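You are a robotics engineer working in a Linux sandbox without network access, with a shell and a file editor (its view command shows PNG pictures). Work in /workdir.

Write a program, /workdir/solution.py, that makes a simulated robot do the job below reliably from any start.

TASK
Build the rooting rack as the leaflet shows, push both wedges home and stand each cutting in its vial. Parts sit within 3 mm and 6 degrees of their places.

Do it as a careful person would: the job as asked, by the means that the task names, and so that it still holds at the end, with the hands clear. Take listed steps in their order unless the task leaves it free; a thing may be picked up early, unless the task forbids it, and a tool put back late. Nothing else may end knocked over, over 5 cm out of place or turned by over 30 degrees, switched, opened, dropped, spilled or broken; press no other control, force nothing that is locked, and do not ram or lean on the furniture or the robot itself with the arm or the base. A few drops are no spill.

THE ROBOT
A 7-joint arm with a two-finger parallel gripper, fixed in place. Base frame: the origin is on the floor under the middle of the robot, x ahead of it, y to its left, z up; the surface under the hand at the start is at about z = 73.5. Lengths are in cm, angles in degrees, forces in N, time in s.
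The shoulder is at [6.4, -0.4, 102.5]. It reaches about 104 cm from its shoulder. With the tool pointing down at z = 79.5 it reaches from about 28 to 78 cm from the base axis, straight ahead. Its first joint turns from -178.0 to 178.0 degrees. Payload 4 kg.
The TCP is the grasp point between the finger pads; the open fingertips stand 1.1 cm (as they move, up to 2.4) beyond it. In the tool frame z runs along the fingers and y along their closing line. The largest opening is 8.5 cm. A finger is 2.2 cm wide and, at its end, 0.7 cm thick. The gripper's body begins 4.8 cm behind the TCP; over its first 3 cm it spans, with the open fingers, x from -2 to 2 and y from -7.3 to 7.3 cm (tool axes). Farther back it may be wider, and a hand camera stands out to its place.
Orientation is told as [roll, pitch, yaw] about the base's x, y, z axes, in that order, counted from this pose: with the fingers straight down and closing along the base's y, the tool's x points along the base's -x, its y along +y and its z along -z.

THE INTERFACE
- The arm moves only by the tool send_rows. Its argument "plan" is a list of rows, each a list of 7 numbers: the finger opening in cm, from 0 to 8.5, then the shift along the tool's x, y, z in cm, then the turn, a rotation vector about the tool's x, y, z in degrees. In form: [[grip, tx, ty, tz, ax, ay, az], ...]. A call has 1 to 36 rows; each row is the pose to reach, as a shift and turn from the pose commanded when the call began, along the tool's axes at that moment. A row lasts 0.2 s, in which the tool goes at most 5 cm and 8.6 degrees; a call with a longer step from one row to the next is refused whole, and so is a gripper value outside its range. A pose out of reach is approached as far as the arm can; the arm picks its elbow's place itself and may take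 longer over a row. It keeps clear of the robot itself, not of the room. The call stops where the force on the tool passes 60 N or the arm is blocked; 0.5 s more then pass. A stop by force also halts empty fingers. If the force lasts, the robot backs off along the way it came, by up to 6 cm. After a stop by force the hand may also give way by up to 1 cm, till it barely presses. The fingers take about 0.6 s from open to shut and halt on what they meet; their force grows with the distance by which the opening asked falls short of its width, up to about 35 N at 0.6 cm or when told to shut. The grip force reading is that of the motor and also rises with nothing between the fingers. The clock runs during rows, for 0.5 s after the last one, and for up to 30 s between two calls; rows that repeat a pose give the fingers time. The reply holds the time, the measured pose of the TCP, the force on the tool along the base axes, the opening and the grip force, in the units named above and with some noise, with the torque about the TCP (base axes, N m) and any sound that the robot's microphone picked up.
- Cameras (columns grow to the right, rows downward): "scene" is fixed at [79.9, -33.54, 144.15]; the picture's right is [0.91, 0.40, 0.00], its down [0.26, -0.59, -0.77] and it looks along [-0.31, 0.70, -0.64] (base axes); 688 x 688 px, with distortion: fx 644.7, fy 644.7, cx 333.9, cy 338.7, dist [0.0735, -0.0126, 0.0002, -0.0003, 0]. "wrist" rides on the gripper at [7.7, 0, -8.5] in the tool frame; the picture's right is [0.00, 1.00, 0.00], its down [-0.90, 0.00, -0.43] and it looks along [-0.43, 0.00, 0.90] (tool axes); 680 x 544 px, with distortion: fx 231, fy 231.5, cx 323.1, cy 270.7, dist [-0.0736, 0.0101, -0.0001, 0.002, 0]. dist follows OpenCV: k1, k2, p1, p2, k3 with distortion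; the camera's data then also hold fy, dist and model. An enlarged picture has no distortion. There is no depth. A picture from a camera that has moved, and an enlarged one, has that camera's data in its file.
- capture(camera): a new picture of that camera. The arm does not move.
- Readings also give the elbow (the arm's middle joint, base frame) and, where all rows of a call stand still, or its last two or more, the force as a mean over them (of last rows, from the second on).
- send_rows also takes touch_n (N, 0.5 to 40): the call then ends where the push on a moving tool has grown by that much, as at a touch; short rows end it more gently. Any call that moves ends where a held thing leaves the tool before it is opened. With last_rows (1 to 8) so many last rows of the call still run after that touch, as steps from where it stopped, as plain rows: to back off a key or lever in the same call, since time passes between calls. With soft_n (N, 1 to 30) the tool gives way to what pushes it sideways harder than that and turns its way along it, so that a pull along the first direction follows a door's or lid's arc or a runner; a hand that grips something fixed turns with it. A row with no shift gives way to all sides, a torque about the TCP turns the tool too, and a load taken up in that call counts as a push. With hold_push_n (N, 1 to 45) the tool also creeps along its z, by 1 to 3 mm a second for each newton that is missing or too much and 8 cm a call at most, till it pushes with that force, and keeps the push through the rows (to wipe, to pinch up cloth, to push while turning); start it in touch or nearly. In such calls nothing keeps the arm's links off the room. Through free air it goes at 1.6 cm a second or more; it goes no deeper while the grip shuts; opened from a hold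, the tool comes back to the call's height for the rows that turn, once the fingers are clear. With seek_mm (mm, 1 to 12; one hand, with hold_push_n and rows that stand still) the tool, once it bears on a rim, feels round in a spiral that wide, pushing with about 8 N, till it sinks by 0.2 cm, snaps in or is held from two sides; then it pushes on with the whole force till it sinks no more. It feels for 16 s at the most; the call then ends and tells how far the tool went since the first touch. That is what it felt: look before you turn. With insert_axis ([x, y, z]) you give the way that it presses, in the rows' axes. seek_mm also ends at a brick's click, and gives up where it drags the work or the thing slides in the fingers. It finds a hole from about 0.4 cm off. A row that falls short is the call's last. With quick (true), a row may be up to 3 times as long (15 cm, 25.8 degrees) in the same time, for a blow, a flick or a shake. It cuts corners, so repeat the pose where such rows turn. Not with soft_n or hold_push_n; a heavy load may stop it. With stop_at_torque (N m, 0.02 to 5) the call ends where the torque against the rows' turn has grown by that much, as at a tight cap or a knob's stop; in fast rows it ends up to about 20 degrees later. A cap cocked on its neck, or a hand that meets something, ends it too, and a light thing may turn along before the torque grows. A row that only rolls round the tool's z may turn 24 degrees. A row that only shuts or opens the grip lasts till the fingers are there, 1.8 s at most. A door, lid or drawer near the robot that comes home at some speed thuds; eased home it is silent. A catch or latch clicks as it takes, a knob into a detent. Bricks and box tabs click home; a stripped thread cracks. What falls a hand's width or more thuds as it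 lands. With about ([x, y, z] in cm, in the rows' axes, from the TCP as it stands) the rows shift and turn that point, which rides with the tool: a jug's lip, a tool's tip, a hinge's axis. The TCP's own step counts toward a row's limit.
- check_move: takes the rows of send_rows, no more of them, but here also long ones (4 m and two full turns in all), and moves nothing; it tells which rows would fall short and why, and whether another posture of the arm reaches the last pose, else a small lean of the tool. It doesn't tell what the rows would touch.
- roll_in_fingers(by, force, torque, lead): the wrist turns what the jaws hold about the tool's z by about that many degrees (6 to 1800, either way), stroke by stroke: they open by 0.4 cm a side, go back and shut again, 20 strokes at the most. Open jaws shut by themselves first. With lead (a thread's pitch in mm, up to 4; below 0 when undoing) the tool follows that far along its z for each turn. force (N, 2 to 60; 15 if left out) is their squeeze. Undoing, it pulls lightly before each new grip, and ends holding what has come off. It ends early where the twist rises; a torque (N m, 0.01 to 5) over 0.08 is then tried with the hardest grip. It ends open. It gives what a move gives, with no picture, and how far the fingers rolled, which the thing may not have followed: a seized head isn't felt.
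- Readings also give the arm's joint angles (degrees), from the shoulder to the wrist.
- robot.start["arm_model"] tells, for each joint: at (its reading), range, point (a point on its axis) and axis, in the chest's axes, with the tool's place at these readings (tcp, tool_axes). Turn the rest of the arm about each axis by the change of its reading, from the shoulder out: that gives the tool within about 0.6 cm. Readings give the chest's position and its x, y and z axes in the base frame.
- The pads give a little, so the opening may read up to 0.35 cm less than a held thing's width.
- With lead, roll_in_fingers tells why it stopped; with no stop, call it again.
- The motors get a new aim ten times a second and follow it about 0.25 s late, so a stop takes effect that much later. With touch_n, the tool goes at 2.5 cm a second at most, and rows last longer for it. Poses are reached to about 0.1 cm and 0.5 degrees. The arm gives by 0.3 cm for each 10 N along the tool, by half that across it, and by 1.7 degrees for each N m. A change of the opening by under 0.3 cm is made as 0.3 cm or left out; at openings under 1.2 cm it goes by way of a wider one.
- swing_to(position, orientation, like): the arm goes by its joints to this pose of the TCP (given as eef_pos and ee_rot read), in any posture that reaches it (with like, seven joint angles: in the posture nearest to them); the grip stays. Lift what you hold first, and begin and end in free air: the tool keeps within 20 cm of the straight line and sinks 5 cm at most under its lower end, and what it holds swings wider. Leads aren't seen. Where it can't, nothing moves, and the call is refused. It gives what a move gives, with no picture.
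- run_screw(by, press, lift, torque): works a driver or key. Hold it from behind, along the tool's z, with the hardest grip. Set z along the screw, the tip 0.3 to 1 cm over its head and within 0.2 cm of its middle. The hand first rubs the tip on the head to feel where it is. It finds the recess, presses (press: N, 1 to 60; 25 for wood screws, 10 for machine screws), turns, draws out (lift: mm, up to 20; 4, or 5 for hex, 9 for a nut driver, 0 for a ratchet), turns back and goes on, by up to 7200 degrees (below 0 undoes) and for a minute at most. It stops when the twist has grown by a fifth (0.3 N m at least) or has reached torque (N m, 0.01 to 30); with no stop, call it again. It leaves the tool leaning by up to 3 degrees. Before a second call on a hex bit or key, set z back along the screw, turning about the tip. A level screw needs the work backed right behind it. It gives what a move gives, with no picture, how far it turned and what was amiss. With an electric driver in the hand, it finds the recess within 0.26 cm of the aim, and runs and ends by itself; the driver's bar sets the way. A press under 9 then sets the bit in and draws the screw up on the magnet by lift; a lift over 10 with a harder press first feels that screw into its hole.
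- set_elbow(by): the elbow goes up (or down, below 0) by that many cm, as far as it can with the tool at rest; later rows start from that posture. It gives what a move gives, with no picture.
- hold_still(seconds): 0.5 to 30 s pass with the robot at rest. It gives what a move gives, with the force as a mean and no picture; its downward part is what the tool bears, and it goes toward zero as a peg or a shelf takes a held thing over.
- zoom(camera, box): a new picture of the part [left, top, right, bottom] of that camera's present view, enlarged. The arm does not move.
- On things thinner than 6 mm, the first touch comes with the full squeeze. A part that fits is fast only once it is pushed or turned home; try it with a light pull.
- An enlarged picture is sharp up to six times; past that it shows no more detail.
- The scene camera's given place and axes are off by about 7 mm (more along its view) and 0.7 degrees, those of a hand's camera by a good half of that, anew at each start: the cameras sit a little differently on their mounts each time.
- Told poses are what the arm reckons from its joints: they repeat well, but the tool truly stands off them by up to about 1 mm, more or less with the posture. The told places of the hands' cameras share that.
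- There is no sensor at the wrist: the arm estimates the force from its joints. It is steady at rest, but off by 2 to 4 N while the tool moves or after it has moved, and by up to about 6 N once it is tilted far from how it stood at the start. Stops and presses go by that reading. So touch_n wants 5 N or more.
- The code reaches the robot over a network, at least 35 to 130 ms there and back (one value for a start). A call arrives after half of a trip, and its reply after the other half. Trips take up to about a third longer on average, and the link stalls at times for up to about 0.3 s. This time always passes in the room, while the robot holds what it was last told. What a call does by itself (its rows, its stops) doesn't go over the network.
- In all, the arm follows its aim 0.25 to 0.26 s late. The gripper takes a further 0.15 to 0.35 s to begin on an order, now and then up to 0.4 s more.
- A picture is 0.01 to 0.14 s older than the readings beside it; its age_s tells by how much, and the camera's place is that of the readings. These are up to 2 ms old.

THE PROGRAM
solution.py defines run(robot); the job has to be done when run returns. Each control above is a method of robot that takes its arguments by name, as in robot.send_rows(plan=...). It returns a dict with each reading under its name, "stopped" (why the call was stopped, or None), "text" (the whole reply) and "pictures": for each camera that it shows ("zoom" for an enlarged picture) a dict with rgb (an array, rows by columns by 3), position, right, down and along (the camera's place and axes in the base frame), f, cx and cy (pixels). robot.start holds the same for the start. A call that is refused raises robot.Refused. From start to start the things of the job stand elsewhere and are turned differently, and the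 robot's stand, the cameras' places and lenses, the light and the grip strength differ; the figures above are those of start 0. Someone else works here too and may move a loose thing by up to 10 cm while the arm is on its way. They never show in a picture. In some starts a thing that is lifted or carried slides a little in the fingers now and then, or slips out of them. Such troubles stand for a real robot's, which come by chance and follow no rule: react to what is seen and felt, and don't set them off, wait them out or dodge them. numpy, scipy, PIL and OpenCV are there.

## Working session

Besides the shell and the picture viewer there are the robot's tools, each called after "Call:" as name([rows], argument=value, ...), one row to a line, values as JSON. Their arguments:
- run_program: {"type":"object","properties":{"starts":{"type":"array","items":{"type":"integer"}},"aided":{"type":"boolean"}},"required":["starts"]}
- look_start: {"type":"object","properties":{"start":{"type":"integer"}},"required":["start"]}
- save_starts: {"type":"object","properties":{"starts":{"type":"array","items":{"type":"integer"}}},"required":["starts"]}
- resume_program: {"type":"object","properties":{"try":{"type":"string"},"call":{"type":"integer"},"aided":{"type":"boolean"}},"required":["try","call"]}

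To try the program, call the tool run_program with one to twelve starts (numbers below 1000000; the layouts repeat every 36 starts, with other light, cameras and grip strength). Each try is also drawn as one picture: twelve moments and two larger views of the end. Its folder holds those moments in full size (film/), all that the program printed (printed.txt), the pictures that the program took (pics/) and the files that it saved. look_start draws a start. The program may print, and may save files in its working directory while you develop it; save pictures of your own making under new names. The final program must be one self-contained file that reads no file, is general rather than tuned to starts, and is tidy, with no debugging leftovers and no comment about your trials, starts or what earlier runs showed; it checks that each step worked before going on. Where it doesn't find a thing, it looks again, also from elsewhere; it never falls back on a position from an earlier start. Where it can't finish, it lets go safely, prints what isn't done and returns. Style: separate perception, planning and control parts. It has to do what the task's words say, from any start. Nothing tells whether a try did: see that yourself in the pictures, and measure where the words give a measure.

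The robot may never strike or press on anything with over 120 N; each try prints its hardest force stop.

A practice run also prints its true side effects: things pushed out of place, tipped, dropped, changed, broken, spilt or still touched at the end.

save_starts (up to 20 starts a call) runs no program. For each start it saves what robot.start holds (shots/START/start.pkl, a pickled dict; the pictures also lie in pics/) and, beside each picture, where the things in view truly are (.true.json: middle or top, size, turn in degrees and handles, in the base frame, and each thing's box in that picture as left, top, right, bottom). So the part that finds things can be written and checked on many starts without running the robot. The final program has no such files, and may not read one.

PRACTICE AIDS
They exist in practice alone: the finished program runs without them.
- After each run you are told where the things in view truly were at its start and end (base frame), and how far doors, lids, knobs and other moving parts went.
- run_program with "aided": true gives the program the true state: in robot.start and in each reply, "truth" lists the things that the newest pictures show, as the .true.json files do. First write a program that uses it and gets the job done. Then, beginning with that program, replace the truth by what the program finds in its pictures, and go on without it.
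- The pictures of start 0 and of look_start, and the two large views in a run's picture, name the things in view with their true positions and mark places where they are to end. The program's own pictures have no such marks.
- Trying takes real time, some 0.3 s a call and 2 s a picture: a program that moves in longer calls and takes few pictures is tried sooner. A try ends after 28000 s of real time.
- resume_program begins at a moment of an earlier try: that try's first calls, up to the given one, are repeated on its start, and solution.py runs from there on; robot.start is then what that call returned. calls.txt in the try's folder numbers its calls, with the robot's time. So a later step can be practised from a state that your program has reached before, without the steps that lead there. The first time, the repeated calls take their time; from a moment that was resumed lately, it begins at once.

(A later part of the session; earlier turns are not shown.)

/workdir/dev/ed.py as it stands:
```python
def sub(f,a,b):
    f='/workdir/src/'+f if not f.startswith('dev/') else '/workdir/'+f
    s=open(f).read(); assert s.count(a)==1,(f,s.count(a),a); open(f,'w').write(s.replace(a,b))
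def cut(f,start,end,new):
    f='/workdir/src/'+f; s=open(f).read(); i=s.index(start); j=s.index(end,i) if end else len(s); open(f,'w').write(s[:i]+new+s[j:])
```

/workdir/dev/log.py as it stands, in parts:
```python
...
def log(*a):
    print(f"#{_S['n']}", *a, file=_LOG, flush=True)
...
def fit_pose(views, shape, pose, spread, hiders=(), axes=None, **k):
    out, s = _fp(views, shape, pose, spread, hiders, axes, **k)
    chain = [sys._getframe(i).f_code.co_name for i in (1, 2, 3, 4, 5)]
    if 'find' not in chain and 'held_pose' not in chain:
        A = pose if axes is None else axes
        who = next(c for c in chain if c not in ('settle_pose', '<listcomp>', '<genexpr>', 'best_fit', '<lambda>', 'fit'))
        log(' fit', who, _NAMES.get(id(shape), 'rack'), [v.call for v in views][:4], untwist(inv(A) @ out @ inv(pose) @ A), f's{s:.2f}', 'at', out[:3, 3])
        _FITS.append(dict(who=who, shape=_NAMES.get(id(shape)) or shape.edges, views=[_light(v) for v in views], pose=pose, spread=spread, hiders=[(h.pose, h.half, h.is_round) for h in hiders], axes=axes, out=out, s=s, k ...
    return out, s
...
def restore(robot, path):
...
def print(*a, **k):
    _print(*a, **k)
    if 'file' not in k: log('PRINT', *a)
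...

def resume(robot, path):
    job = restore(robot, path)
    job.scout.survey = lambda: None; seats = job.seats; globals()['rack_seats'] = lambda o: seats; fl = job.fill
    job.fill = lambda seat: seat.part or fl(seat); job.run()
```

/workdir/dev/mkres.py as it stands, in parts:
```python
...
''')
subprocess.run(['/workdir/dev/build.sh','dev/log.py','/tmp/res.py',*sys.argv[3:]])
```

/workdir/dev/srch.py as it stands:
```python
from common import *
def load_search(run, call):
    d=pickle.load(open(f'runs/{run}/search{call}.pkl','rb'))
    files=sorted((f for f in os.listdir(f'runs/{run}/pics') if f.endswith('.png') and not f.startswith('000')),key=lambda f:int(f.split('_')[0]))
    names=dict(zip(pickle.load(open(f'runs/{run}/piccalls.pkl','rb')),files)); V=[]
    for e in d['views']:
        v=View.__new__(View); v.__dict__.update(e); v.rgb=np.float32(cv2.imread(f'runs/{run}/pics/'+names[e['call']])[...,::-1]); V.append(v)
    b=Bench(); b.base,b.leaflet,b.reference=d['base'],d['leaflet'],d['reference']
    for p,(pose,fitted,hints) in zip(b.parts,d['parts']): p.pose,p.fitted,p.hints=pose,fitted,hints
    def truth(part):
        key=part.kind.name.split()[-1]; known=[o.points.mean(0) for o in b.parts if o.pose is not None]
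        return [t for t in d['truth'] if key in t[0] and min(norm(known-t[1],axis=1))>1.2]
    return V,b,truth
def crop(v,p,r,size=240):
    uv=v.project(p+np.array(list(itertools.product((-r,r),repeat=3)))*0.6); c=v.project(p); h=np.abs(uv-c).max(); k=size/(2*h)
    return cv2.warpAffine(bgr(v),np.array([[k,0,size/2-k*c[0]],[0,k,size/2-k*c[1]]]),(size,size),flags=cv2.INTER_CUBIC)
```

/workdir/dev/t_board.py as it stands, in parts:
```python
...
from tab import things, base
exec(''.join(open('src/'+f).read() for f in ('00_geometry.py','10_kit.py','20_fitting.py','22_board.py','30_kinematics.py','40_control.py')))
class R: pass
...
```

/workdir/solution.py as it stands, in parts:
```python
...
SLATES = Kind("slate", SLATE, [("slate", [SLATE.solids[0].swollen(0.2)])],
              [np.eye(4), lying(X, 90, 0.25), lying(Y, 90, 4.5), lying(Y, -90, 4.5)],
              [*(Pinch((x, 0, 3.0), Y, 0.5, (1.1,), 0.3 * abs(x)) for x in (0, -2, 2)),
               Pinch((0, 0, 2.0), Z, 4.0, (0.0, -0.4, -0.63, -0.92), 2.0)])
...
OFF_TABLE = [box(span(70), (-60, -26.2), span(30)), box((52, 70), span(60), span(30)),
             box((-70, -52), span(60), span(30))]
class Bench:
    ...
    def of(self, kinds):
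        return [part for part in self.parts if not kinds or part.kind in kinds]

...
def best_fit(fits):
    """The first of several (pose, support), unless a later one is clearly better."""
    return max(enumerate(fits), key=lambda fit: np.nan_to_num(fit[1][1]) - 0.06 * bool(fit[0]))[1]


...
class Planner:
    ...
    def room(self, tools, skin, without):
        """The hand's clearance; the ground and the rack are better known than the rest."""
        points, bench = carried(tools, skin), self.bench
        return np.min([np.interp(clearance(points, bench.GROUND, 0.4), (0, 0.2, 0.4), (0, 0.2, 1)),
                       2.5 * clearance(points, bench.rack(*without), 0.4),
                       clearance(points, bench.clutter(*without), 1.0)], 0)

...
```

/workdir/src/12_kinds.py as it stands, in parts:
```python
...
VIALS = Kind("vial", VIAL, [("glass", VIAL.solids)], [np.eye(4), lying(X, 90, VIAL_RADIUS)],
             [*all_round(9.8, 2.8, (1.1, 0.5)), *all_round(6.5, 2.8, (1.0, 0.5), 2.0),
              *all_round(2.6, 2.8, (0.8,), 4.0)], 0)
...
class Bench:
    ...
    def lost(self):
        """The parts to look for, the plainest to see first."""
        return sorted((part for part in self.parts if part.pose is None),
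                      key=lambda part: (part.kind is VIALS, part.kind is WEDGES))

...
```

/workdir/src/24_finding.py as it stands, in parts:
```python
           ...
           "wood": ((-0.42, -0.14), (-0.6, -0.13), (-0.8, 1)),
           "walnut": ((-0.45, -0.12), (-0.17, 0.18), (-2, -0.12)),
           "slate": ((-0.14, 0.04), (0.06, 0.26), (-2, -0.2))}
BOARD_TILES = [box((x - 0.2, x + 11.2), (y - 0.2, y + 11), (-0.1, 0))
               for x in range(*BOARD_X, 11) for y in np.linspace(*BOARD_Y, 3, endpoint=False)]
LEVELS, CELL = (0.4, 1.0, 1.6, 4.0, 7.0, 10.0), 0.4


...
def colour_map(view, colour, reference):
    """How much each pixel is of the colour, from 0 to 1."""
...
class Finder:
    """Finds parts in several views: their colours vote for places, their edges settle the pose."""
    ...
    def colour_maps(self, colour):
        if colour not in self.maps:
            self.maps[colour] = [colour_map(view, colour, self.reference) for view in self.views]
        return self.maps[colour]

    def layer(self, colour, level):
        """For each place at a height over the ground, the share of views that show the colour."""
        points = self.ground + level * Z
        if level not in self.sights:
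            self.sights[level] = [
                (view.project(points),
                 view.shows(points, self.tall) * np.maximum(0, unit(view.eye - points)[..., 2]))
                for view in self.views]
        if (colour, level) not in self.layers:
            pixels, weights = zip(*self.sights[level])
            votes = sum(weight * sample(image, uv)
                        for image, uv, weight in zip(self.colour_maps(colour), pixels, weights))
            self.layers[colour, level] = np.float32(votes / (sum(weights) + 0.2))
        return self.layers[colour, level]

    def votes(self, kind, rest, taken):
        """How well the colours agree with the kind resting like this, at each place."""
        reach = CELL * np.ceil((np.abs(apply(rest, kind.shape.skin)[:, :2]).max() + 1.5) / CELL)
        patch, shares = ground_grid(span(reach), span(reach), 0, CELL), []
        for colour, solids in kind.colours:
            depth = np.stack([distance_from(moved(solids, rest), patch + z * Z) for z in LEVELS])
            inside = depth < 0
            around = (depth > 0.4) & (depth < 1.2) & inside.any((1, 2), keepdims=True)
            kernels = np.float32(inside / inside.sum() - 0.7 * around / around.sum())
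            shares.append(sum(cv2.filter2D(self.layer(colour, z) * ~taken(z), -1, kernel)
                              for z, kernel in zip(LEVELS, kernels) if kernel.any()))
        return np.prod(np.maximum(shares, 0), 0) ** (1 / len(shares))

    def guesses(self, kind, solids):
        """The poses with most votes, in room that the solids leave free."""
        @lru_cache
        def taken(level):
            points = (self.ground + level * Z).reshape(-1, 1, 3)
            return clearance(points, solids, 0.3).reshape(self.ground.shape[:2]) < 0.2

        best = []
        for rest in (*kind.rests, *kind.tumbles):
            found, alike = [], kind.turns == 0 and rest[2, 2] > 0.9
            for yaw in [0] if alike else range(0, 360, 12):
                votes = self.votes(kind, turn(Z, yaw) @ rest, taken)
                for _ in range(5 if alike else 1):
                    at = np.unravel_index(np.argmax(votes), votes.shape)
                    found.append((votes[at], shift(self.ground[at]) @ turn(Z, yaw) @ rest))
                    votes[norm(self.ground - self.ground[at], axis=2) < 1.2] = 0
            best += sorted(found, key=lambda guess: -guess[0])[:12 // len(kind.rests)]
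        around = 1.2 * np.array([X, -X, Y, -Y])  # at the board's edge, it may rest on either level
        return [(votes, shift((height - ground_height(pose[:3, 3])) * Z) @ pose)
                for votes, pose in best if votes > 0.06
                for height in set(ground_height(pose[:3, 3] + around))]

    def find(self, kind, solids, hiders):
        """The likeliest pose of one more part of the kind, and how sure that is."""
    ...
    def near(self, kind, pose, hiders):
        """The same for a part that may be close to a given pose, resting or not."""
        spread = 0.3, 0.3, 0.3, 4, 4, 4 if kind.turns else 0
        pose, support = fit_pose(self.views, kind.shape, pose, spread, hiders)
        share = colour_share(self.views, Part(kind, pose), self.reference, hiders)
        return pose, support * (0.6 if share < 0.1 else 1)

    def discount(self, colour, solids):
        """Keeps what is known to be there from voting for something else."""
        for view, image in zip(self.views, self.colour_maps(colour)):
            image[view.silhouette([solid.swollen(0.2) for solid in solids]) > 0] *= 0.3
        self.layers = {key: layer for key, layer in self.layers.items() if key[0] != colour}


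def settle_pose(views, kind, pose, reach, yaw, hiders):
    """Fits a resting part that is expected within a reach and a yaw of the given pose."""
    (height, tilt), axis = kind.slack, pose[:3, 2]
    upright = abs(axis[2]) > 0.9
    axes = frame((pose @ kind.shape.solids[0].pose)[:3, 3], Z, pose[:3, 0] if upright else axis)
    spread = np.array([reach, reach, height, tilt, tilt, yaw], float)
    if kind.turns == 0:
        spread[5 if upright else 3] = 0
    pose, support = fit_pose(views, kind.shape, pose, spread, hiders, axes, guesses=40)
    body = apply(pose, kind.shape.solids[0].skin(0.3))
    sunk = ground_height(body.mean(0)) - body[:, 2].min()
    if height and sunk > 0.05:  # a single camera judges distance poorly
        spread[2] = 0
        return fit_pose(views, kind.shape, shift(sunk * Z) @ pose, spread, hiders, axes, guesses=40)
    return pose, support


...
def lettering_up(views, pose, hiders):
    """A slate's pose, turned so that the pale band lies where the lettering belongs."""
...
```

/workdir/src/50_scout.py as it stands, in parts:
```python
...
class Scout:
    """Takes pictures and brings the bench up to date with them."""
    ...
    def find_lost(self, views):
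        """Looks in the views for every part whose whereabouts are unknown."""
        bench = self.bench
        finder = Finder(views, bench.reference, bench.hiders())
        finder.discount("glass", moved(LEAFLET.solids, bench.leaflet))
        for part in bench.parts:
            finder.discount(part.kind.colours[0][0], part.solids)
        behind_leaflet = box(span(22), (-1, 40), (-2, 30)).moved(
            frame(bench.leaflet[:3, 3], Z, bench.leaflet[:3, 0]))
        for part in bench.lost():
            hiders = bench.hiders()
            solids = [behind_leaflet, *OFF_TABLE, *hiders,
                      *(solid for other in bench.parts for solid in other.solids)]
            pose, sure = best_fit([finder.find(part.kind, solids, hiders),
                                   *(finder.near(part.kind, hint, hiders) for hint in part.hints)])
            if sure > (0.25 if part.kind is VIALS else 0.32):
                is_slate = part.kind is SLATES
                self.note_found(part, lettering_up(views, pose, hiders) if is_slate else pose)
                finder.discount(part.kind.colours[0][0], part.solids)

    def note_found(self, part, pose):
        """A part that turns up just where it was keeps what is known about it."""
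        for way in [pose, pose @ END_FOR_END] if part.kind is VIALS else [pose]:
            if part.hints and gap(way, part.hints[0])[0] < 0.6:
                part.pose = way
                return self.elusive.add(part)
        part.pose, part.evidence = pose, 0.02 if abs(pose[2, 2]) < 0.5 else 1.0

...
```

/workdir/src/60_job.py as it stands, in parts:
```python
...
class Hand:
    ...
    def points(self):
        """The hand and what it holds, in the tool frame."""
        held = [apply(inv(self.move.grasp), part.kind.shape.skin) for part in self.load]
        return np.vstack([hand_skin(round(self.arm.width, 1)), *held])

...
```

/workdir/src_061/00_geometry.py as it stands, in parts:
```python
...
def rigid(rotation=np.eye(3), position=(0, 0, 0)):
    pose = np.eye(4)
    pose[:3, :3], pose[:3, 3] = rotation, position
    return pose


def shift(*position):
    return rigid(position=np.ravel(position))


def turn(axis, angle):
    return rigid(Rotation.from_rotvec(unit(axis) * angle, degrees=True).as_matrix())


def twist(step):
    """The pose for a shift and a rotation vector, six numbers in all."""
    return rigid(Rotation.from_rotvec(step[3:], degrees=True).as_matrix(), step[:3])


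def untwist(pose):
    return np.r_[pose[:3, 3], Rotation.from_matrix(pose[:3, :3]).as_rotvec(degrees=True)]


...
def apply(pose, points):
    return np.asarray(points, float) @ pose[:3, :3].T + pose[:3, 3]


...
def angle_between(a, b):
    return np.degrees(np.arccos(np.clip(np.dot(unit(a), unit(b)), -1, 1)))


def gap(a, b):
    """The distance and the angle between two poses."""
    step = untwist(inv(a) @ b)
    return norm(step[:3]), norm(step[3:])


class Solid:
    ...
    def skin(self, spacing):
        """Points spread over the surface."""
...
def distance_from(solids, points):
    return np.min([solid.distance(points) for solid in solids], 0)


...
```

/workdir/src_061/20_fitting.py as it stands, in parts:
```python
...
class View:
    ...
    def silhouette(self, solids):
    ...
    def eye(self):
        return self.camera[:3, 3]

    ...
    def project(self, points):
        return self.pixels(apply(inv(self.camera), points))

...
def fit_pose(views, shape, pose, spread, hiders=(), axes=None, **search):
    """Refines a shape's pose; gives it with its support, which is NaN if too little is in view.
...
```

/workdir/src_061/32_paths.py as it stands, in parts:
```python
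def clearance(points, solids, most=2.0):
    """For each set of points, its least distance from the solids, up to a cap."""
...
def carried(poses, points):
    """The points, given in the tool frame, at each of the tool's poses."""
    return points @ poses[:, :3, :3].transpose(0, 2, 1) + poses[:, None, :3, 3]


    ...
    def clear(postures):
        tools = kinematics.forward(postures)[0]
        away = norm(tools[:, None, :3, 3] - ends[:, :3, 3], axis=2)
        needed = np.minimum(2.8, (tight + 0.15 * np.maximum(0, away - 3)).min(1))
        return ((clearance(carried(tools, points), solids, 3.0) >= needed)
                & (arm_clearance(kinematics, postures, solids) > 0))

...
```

```bash
cd /workdir; cp -r src src_065; grep -n "def ground_grid" -A8 src/*.py; cat > /tmp/e.py <<'E'
import sys; sys.path.insert(0,'/workdir/dev')
from ed import *
sub('00_geometry.py','''def twist(step):
    """The pose for a shift and a rotation vector, six numbers in all."""
    return rigid(Rotation.from_rotvec(step[3:], degrees=True).as_matrix(), step[:3])
''','''def twist(step):
    """The pose for a shift and a rotation vector, six numbers in all; or poses for rows of them."""
    step = np.asarray(step, float)
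    pose = np.tile(np.eye(4), (*step.shape[:-1], 1, 1))
    pose[..., :3, :3] = Rotation.from_rotvec(step[..., 3:], degrees=True).as_matrix()
    pose[..., :3, 3] = step[..., :3]
    return pose
''')
sub('24_finding.py','''           "walnut":''','''           "shaded wood": ((-0.42, -0.22), (-0.65, -0.33), (-0.8, 0.1)),
           "walnut":''')
sub('24_finding.py','''LEVELS, CELL = (0.4, 1.0, 1.6, 4.0, 7.0, 10.0), 0.4
''','''LEVELS, CELL, SLICE = (0.4, 1.0, 1.6, 4.0, 7.0, 10.0), 0.4, 0.5
''')
sub('24_finding.py','''                (view.project(points),
                 view.shows''','''                (np.float32(view.project(points)),
                 view.shows''')
sub('24_finding.py','''    def discount(self, colour, solids):''','''    def askew(self, kind, solids, hiders, hints):
        """The same for a part that has fallen onto something, and may lie at any slant."""
        for view, image in zip(self.views, self.colour_maps("wood")):
            table = view.silhouette(BOARD_TILES) == 0
            image[table] *= colour_map(view, "shaded wood", self.reference)[table].clip(0.3)
        self.discount("wood", hiders)
        swarm = Swarm(self, kind, solids)

        def fit(pose):
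            for reach, tilt in (0.5, 10), (0.2, 3):
                spread = reach, reach, reach, tilt, tilt, tilt if kind.turns else 0
                pose, support = fit_pose(self.views, kind.shape, pose, spread, hiders,
                                         pose @ swarm.middle, guesses=60)
            return pose, np.nan_to_num(support) * swarm.votes(pose[None]).clip(0)[0] ** 0.25

        def variants(pose):
            return [pose @ swarm.middle @ turn(axis, angle) @ shift(slide) @ inv(swarm.middle)
                    for axis, angle in ((X, 0), (X, 180), (Y, 180), (X, 12), (X, -12))
                    for slide in (0 * X, X, -X, Z, -Z)]

        starts = [*swarm.leaders(), *(start for hint in hints for start in variants(hint))]
        pose, _ = max(map(fit, starts), key=lambda found: found[1])
        return max(map(fit, variants(pose)), key=lambda found: found[1])

    def discount(self, colour, solids):''')
sub('24_finding.py','''def settle_pose(views''','''class Swarm:
    """Poses of any slant that lie on whatever is under them, and climb towards a kind's colours."""

    def __init__(self, finder, kind, solids):
        self.ground, self.random = finder.ground, np.random.default_rng(0)
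        self.middle = shift(kind.shape.skin.mean(0))
        self.skin = self.random.permutation(kind.shape.skin)[:100]
        levels = np.arange(SLICE / 2, 10, SLICE)
        self.cells = np.array([self.ground + z * Z for z in levels])
        free = clearance(self.cells.reshape(-1, 1, 3), solids, 0.1).reshape(self.cells.shape[:3]) > 0
        self.floor = self.ground[..., 2] + SLICE * (~free).cumprod(0).sum(0)
        cloud = self.random.uniform(self.skin.min(0) - 1.5, self.skin.max(0) + 1.5, (20000, 3))
        self.probes = []
        for colour, bodies in kind.colours:
            depth = distance_from(bodies, cloud)
            self.probes.append((free * np.array([finder.layer(colour, z) for z in levels]),
                                cloud[depth < 0][:70], cloud[(depth > 0.4) & (depth < 1.2)][:90]))

    def cell(self, points):
        """The indices of the cells in which the points lie."""
        steps = np.rint((points - self.ground[0, 0]) / CELL).astype(int)
        row, column = (steps[..., 1 - axis].clip(0, self.floor.shape[axis] - 1) for axis in (0, 1))
        level = (points[..., 2] - self.ground[row, column, 2]) // SLICE
        return level.astype(int).clip(0, len(self.cells) - 1), row, column

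    def votes(self, poses):
        return np.min([volume[self.cell(carried(poses, inside))].mean(1)
                       - 0.7 * volume[self.cell(carried(poses, around))].mean(1)
                       for volume, inside, around in self.probes], 0)

    def leaders(self, count=400, broods=10):
        """The distinct poses that do best after some rounds of trial and error."""
        volume = self.probes[0][0]
        odds = (volume - 0.8 * ndimage.uniform_filter(volume, (1, 25, 25))).clip(1e-6).ravel() ** 3
        places = self.random.choice(self.cells.reshape(-1, 3), count, p=odds / odds.sum())
        poses = twist(np.c_[places, Rotation.random(count, self.random).as_rotvec(degrees=True)])
        for scale in np.geomspace(1.5, 0.25, 12):
            steps = self.random.normal(size=(count * broods, 6)) * scale * (1, 1, 1, 20, 20, 20)
            steps[::broods] = 0
            poses = poses.repeat(broods, 0) @ twist(steps)
            skins = carried(poses @ inv(self.middle), self.skin)
            poses[:, 2, 3] += (self.floor[self.cell(skins)[1:]] - skins[..., 2]).max(1)
            merits = self.votes(poses @ inv(self.middle)) - 0.03 * poses[:, 2, 3]
            fittest = broods * np.arange(count) + merits.reshape(count, broods).argmax(1)
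            poses = poses[fittest[np.argsort(-merits[fittest])]]
        leaders = []
        for pose in poses:
            if len(leaders) < 40 and all(max(np.divide(gap(pose, other), (1.2, 15))) > 1
                                         for other in leaders):
                leaders.append(pose)
        return leaders @ inv(self.middle)


def settle_pose(views''')
sub('50_scout.py','''            if sure > (0.25 if part.kind is VIALS else 0.32):
''','''            enough = 0.25 if part.kind is VIALS else 0.32
            if part.hints and sure < 3 * enough - 0.4:
                slanted, merit = finder.askew(part.kind, solids, hiders, part.hints)
                pose, sure = (slanted, 0.8 * merit) if 0.8 * merit > sure else (pose, sure)
            if sure > enough:
''')
sub('50_scout.py','0.02 if abs(pose[2, 2]) < 0.5 else 1.0','0.02 if pose[2, 2] < 0.95 else 1.0')
E
python3 /tmp/e.py; dev/build.sh; cat > dev/t_any.py <<'E'
from srch import *
LOG=[]
for nm in ('find','near','askew'):
    def wrap(f,nm=nm):
        def g(self,kind,*a):
            t=time.time(); p,s=f(self,kind,*a); LOG.append((kind,nm,p,s,time.time()-t)); return p,s
        return g
    setattr(Finder,nm,wrap(getattr(Finder,nm)))
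for a in sys.argv[1:]:
    run,calls=a.split(':')
    calls=sorted(int(f.split('search')[1][:-4]) for f in glob.glob(f'runs/{run}/search*.pkl'))[:int(calls[1:])] if calls[0]=='*' else map(int,calls.split(','))
    for call in calls:
        V,b,truth=load_search(run,call); lost=b.lost(); T={p:truth(p) for p in lost}; LOG.clear()
        Scout(None,b).find_lost(V)
        for p in lost:
            def err(pose): return min([norm(apply(pose,p.kind.shape.skin.mean(0))-t[1]) for t in T[p]],default=-1) if pose is not None else -1
            print(run,call,p.kind.name,[(np.round(t[1],1).tolist(),t[3]) for t in T[p]][:1],'|',*[f'{nm} {s:.2f}/{err(q):.1f}' for k,nm,q,s,dt in LOG if k is p.kind],'=>',None if p.pose is None else (round(float(err(p.pose)),1),round(angle_between(p.pose[:3,2],Z))),f'{sum(l[4] for l in LOG):.0f}s',flush=True)
E
OMP_NUM_THREADS=1 dev/py dev/t_any.py 062_start1620:*5 062_start1849:*4 062_start1657:*9 062_start1811:*9 > /tmp/a1.txt 2>&1 & OMP_NUM_THREADS=1 dev/py dev/t_any.py 062_start1731:*4 062_start1772:*6 062_start1694:*6 062_start1886:*9 > /tmp/a0.txt 2>&1; wait; cat /tmp/a1.txt /tmp/a0.txt
```

```text
src/22_board.py:10:def ground_grid(x, y, z, cell):
src/22_board.py-11-    xs, ys = np.arange(x[0], x[1] + 1e-6, cell), np.arange(y[0], y[1] + 1e-6, cell)
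src/22_board.py-12-    return np.stack([*np.meshgrid(xs, ys), np.full((len(ys), len(xs)), float(z))], -1)
src/22_board.py-13-
src/22_board.py-14-
src/22_board.py-15-def guess_board(views):
src/22_board.py-16-    """The board's rough pose in the robot's frame, from its pattern of green and wood."""
src/22_board.py-17-    cell, best = 0.8, (-np.inf, None)
src/22_board.py-18-    ground = ground_grid((-60, 140), (-130, 130), BOARD_HEIGHT + 1, cell)
062_start1620 61 cheek [([-24.7, 3.9, 2.0], 90)] | find 0.29/33.9 near 0.28/5.0 near 0.30/12.0 askew 0.51/0.4 => (0.4, 89) 26s
062_start1620 118 cheek [([-24.7, 3.9, 2.0], 90)] | find 0.28/73.1 near 0.32/3.7 near 0.70/12.1 => (12.1, 0) 6s
062_start1620 138 cheek [([-24.7, 3.9, 2.0], 90)] | find 0.30/76.1 near 0.71/12.1 => (12.1, 0) 5s
062_start1620 158 cheek [([-24.7, 3.9, 2.0], 90)] | find 0.26/78.4 near 0.73/12.1 => (12.1, 0) 5s
062_start1620 178 cheek [([-24.7, 3.9, 2.0], 90)] | find 0.28/76.2 near 0.70/12.1 => (12.1, 0) 6s
062_start1849 61 cheek [([-20.9, 10.7, 2.4], 106)] | find 0.25/5.3 near 0.29/9.6 near 0.26/12.2 askew 0.52/0.4 => (0.4, 106) 29s
062_start1849 118 cheek [([-20.9, 10.7, 2.4], 106)] | find 0.27/5.2 near 0.34/10.1 near 0.69/13.2 => (13.2, 0) 8s
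062_start1849 138 cheek [([-20.9, 10.7, 2.4], 106)] | find 0.26/42.6 near 0.72/13.1 => (13.1, 0) 6s
062_start1849 158 cheek [([-20.9, 10.7, 2.4], 106)] | find 0.27/5.4 near 0.75/13.2 => (13.2, 0) 7s
062_start1657 61 cheek [([-15.9, -7.7, 1.9], 103)] | find 0.46/1.3 near 0.29/11.5 near 0.28/8.2 askew 0.67/0.4 => (0.4, 102) 27s
062_start1657 122 cheek [([-15.9, -7.7, 1.9], 103)] | find 0.48/1.3 near 0.77/0.4 => (0.4, 102) 2s
062_start1657 306 wedge [([-18.5, -0.7, 0.7], 90)] | find 0.66/0.6 near 0.11/16.4 near 0.16/9.3 => (0.6, 90) 4s
062_start1657 372 wedge [([-28.4, -8.0, 1.1], 0)] | find 0.71/0.7 near 0.04/42.6 => (0.7, 0) 4s
062_start1811 50 vial [([-20.5, 8.1, 5.6], 0)] | find 0.42/0.1 near 0.50/0.2 => (0.2, 0) 3s
062_start1811 280 wedge [([0.0, 6.7, 1.1], 0)] | find 0.71/0.7 near 0.11/6.6 => (0.7, 0) 4s
062_start1811 565 purple cutting [([-34.9, -8.2, 1.4], 102)] | find 0.73/1.0 near 0.19/29.0 => (1.0, 102) 3s
062_start1731 131 slate [([-4.0, -2.0, 2.3], 90)] | find 0.27/2.3 near 0.35/29.4 near 0.33/5.0 askew 0.65/0.1 => (0.1, 89) 26s
062_start1731 151 slate [([-4.0, -2.0, 2.3], 90)] | find 0.30/2.6 near 0.37/29.1 askew 0.63/0.1 => (0.1, 88) 23s
062_start1731 171 slate [([-4.0, -2.0, 2.3], 90)] | find 0.25/2.2 near 0.35/29.1 askew 0.64/0.1 => (0.1, 89) 24s
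062_start1731 208 slate [([-4.0, -2.0, 2.3], 90)] | find 0.29/2.5 near 0.33/29.4 askew 0.64/0.1 => (0.1, 88) 28s
062_start1731 208 vial [([-34.2, -1.5, 5.6], 0)] | find 0.41/0.2 near 0.53/0.1 => (0.1, 0) 28s
062_start1772 90 green cutting [([18.1, -3.7, 2.0], 75)] | find 0.29/0.5 near 0.74/0.9 => (0.9, 76) 5s
062_start1772 185 slate [([-33.5, 2.5, 2.5], 0)] | find 0.47/0.5 near 0.80/0.1 => (0.1, 1) 5s
062_start1772 386 wedge [([39.5, -17.4, 1.1], 0)] | find 0.69/0.7 near 0.79/0.6 => (0.6, 0) 4s
062_start1772 545 vial [([20.4, -6.2, 6.0], 51)] | find 0.24/4.8 near 0.12/9.6 near 0.19/18.5 askew 0.41/0.2 => (0.2, 51) 35s
062_start1772 601 vial [([20.4, -6.3, 6.0], 51)] | find 0.26/4.8 near 0.12/10.0 near 0.54/18.5 => (18.5, 0) 10s
062_start1772 621 vial [([20.4, -6.3, 6.0], 51)] | find 0.23/5.0 near 0.61/18.5 => (18.5, 1) 8s
062_start1694 49 wedge [([-35.5, -8.3, 1.0], 0)] | find 0.74/0.6 near 0.81/0.6 => (0.6, 2) 3s
062_start1694 153 slate [([-33.4, 2.9, 2.4], 11)] | find 0.36/1.0 near 0.64/1.0 => (1.0, 177) 5s
062_start1694 173 slate [([-33.4, 2.9, 2.4], 11)] | find 0.41/0.7 near 0.69/1.3 => (1.3, 4) 3s
062_start1694 197 slate [([-33.4, 2.9, 2.4], 11)] | find 0.33/0.5 near 0.68/1.3 => (1.3, 5) 9s
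062_start1694 242 slate [([-33.3, 2.8, 2.4], 11)] | find 0.31/1.1 near 0.19/5.8 askew 0.52/0.9 => (0.9, 29) 23s
062_start1694 266 slate [([-33.3, 2.8, 2.4], 11)] | find 0.40/0.5 near 0.19/7.0 askew 0.54/0.1 => (0.1, 11) 19s
062_start1886 94 cheek [([22.5, 1.5, 5.3], 0)] | find 0.28/24.6 near 0.76/0.4 => (0.4, 0) 6s
062_start1886 199 top rail [([-0.0, -17.4, 1.8], 0)] | find 0.39/1.3 near 0.91/0.1 => (0.1, 1) 2s
062_start1886 400 wedge [([-18.5, 3.8, 1.1], 0)] | find 0.71/0.6 near 0.18/9.7 => (0.6, 0) 4s
062_start1886 430 wedge [([-19.0, 2.4, 1.1], 0)] | find 0.72/0.6 near 0.20/4.1 => (0.6, 0) 4s
062_start1886 458 wedge [([-19.0, 2.4, 1.1], 0)] | find 0.73/0.6 near 0.63/3.2 => (0.6, 0) 4s
062_start1886 488 wedge [([-19.0, 2.4, 1.1], 0)] | find 0.76/0.6 near 0.47/2.1 => (0.6, 0) 4s
062_start1886 516 wedge [([-19.0, 2.4, 1.1], 0)] | find 0.71/0.6 near 0.74/0.6 => (0.6, 0) 4s
062_start1886 546 wedge [([-19.8, -0.3, 1.1], 0)] | find 0.42/33.0 near 0.68/0.6 => (0.6, 1) 4s
062_start1886 866 green cutting [([-15.5, -9.7, 1.5], 93)] | find 0.61/1.0 near 0.35/17.1 => (1.0, 91) 3s
```

```bash
cd /workdir; cat > /tmp/e.py <<'E'
import sys; sys.path.insert(0,'/workdir/dev')
from ed import *
cut('50_scout.py','''        for part in bench.lost():
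            hiders = bench.hiders()''','    def note_found','''        for part in bench.lost():
            kind, hiders = part.kind, bench.hiders()
            solids = [behind_leaflet, *OFF_TABLE, *hiders,
                      *(solid for other in bench.parts for solid in other.solids)]
            twins = [other.pose for other in bench.of([kind]) if other.pose is not None]
            hints = [hint for hint in part.hints if all(gap(hint, twin)[0] > 2 for twin in twins)]
            pose, sure = best_fit([finder.find(kind, solids, hiders),
                                   *(finder.near(kind, hint, hiders) for hint in hints)])
            enough, plenty = (0.25, 0.35) if kind is VIALS else (0.32, 0.55)
            if part.hints and sure < plenty:
                pose, sure = max((pose, sure), finder.askew(kind, solids, hiders, hints),
                                 key=lambda found: np.nan_to_num(found[1]))
            if sure > enough:
                self.note_found(part, lettering_up(views, pose, hiders) if kind is SLATES else pose)
                finder.discount(kind.colours[0][0], part.solids)

''')
sub('24_finding.py','''            return pose, np.nan_to_num(support) * swarm.votes(pose[None]).clip(0)[0] ** 0.25
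''','''            votes = swarm.votes(pose[None]).clip(0)[0]
            return pose, 0.8 * np.nan_to_num(support) * votes ** 0.25  # a free pose fits more easily
''')
E
python3 /tmp/e.py; dev/build.sh; awk 'length>100' solution.py; sed -i 's/^_P = .*/_P = dict(slate=0.45, cheek=0.3, top=0.35, wedge=0.2, vial=0.12)/' dev/drops.py; cat >> dev/log.py <<'E'
_ask = Finder.askew
def _askew(self, kind, *a):
    p, s = _ask(self, kind, *a); log(' askew', kind.name, (p[:3, 3], p[:3, 2]), round(s, 2)); return p, s
Finder.askew = _askew
E
python3 - <<'E'
s=open('/workdir/dev/log.py').read()
a=s.index('def resume(robot, path):'); b=s.index('_ask = Finder')
s=s[:a]+'''def resume(robot, path):
    job = restore(robot, path)
    job.scout.survey = lambda: None; seats = job.seats; globals()['rack_seats'] = lambda o: seats
    if any(s.part for s in seats[6:]):
        whole = job.complete; job.complete = lambda ss: len(ss) > 6 and whole(ss)
    job.run()
'''+s[b:]
s=s.replace("if 'find' not in chain and 'held_pose' not in chain:","if not {'find', 'held_pose', 'askew'} & set(chain):")
open('/workdir/dev/log.py','w').write(s)
E
dev/build.sh dev/log.py dev/drops.py
```

```text
            return pose, 0.8 * np.nan_to_num(support) * votes ** 0.25  # a free pose fits more easily
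        free = clearance(self.cells.reshape(-1, 1, 3), solids, 0.1).reshape(self.cells.shape[:3]) > 0
```

```bash
cd /workdir; cat > /tmp/e.py <<'E'
import sys; sys.path.insert(0,'/workdir/dev')
from ed import *
sub('24_finding.py','''  # a free pose fits more easily''','''  # free poses fit too easily''')
sub('24_finding.py','''        free = clearance(self.cells.reshape(-1, 1, 3), solids, 0.1).reshape(self.cells.shape[:3]) > 0
''','''        free = np.array([finder.room(solids, z) > 0 for z in levels])
''')
sub('24_finding.py','''        @lru_cache
        def taken(level):
            points = (self.ground + level * Z).reshape(-1, 1, 3)
            return clearance(points, solids, 0.3).reshape(self.ground.shape[:2]) < 0.2

        best = []
''','''        best, taken = [], lru_cache(lambda level: self.room(solids, level) < 0.2)
''')
sub('24_finding.py','''    def votes(self, kind, rest, taken):''','''    def room(self, solids, level):
        """For each place at a height over the ground, how far off the solids are."""
        points = (self.ground + level * Z).reshape(-1, 1, 3)
        return clearance(points, solids, 0.3).reshape(self.ground.shape[:2])

    def votes(self, kind, rest, taken):''')
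E
python3 /tmp/e.py; dev/build.sh; awk 'length>100' solution.py; OMP_NUM_THREADS=1 dev/py dev/t_any.py 062_start1620:118 062_start1772:601; dev/build.sh dev/log.py dev/drops.py
```

```text
062_start1620 118 cheek [([-24.7, 3.9, 2.0], 90)] | find 0.28/73.1 near 0.32/3.7 askew 0.40/0.4 => (0.4, 89) 25s
062_start1772 601 vial [([20.4, -6.3, 6.0], 51)] | find 0.26/4.8 near 0.12/10.0 askew 0.33/0.0 => (0.0, 51) 34s
```

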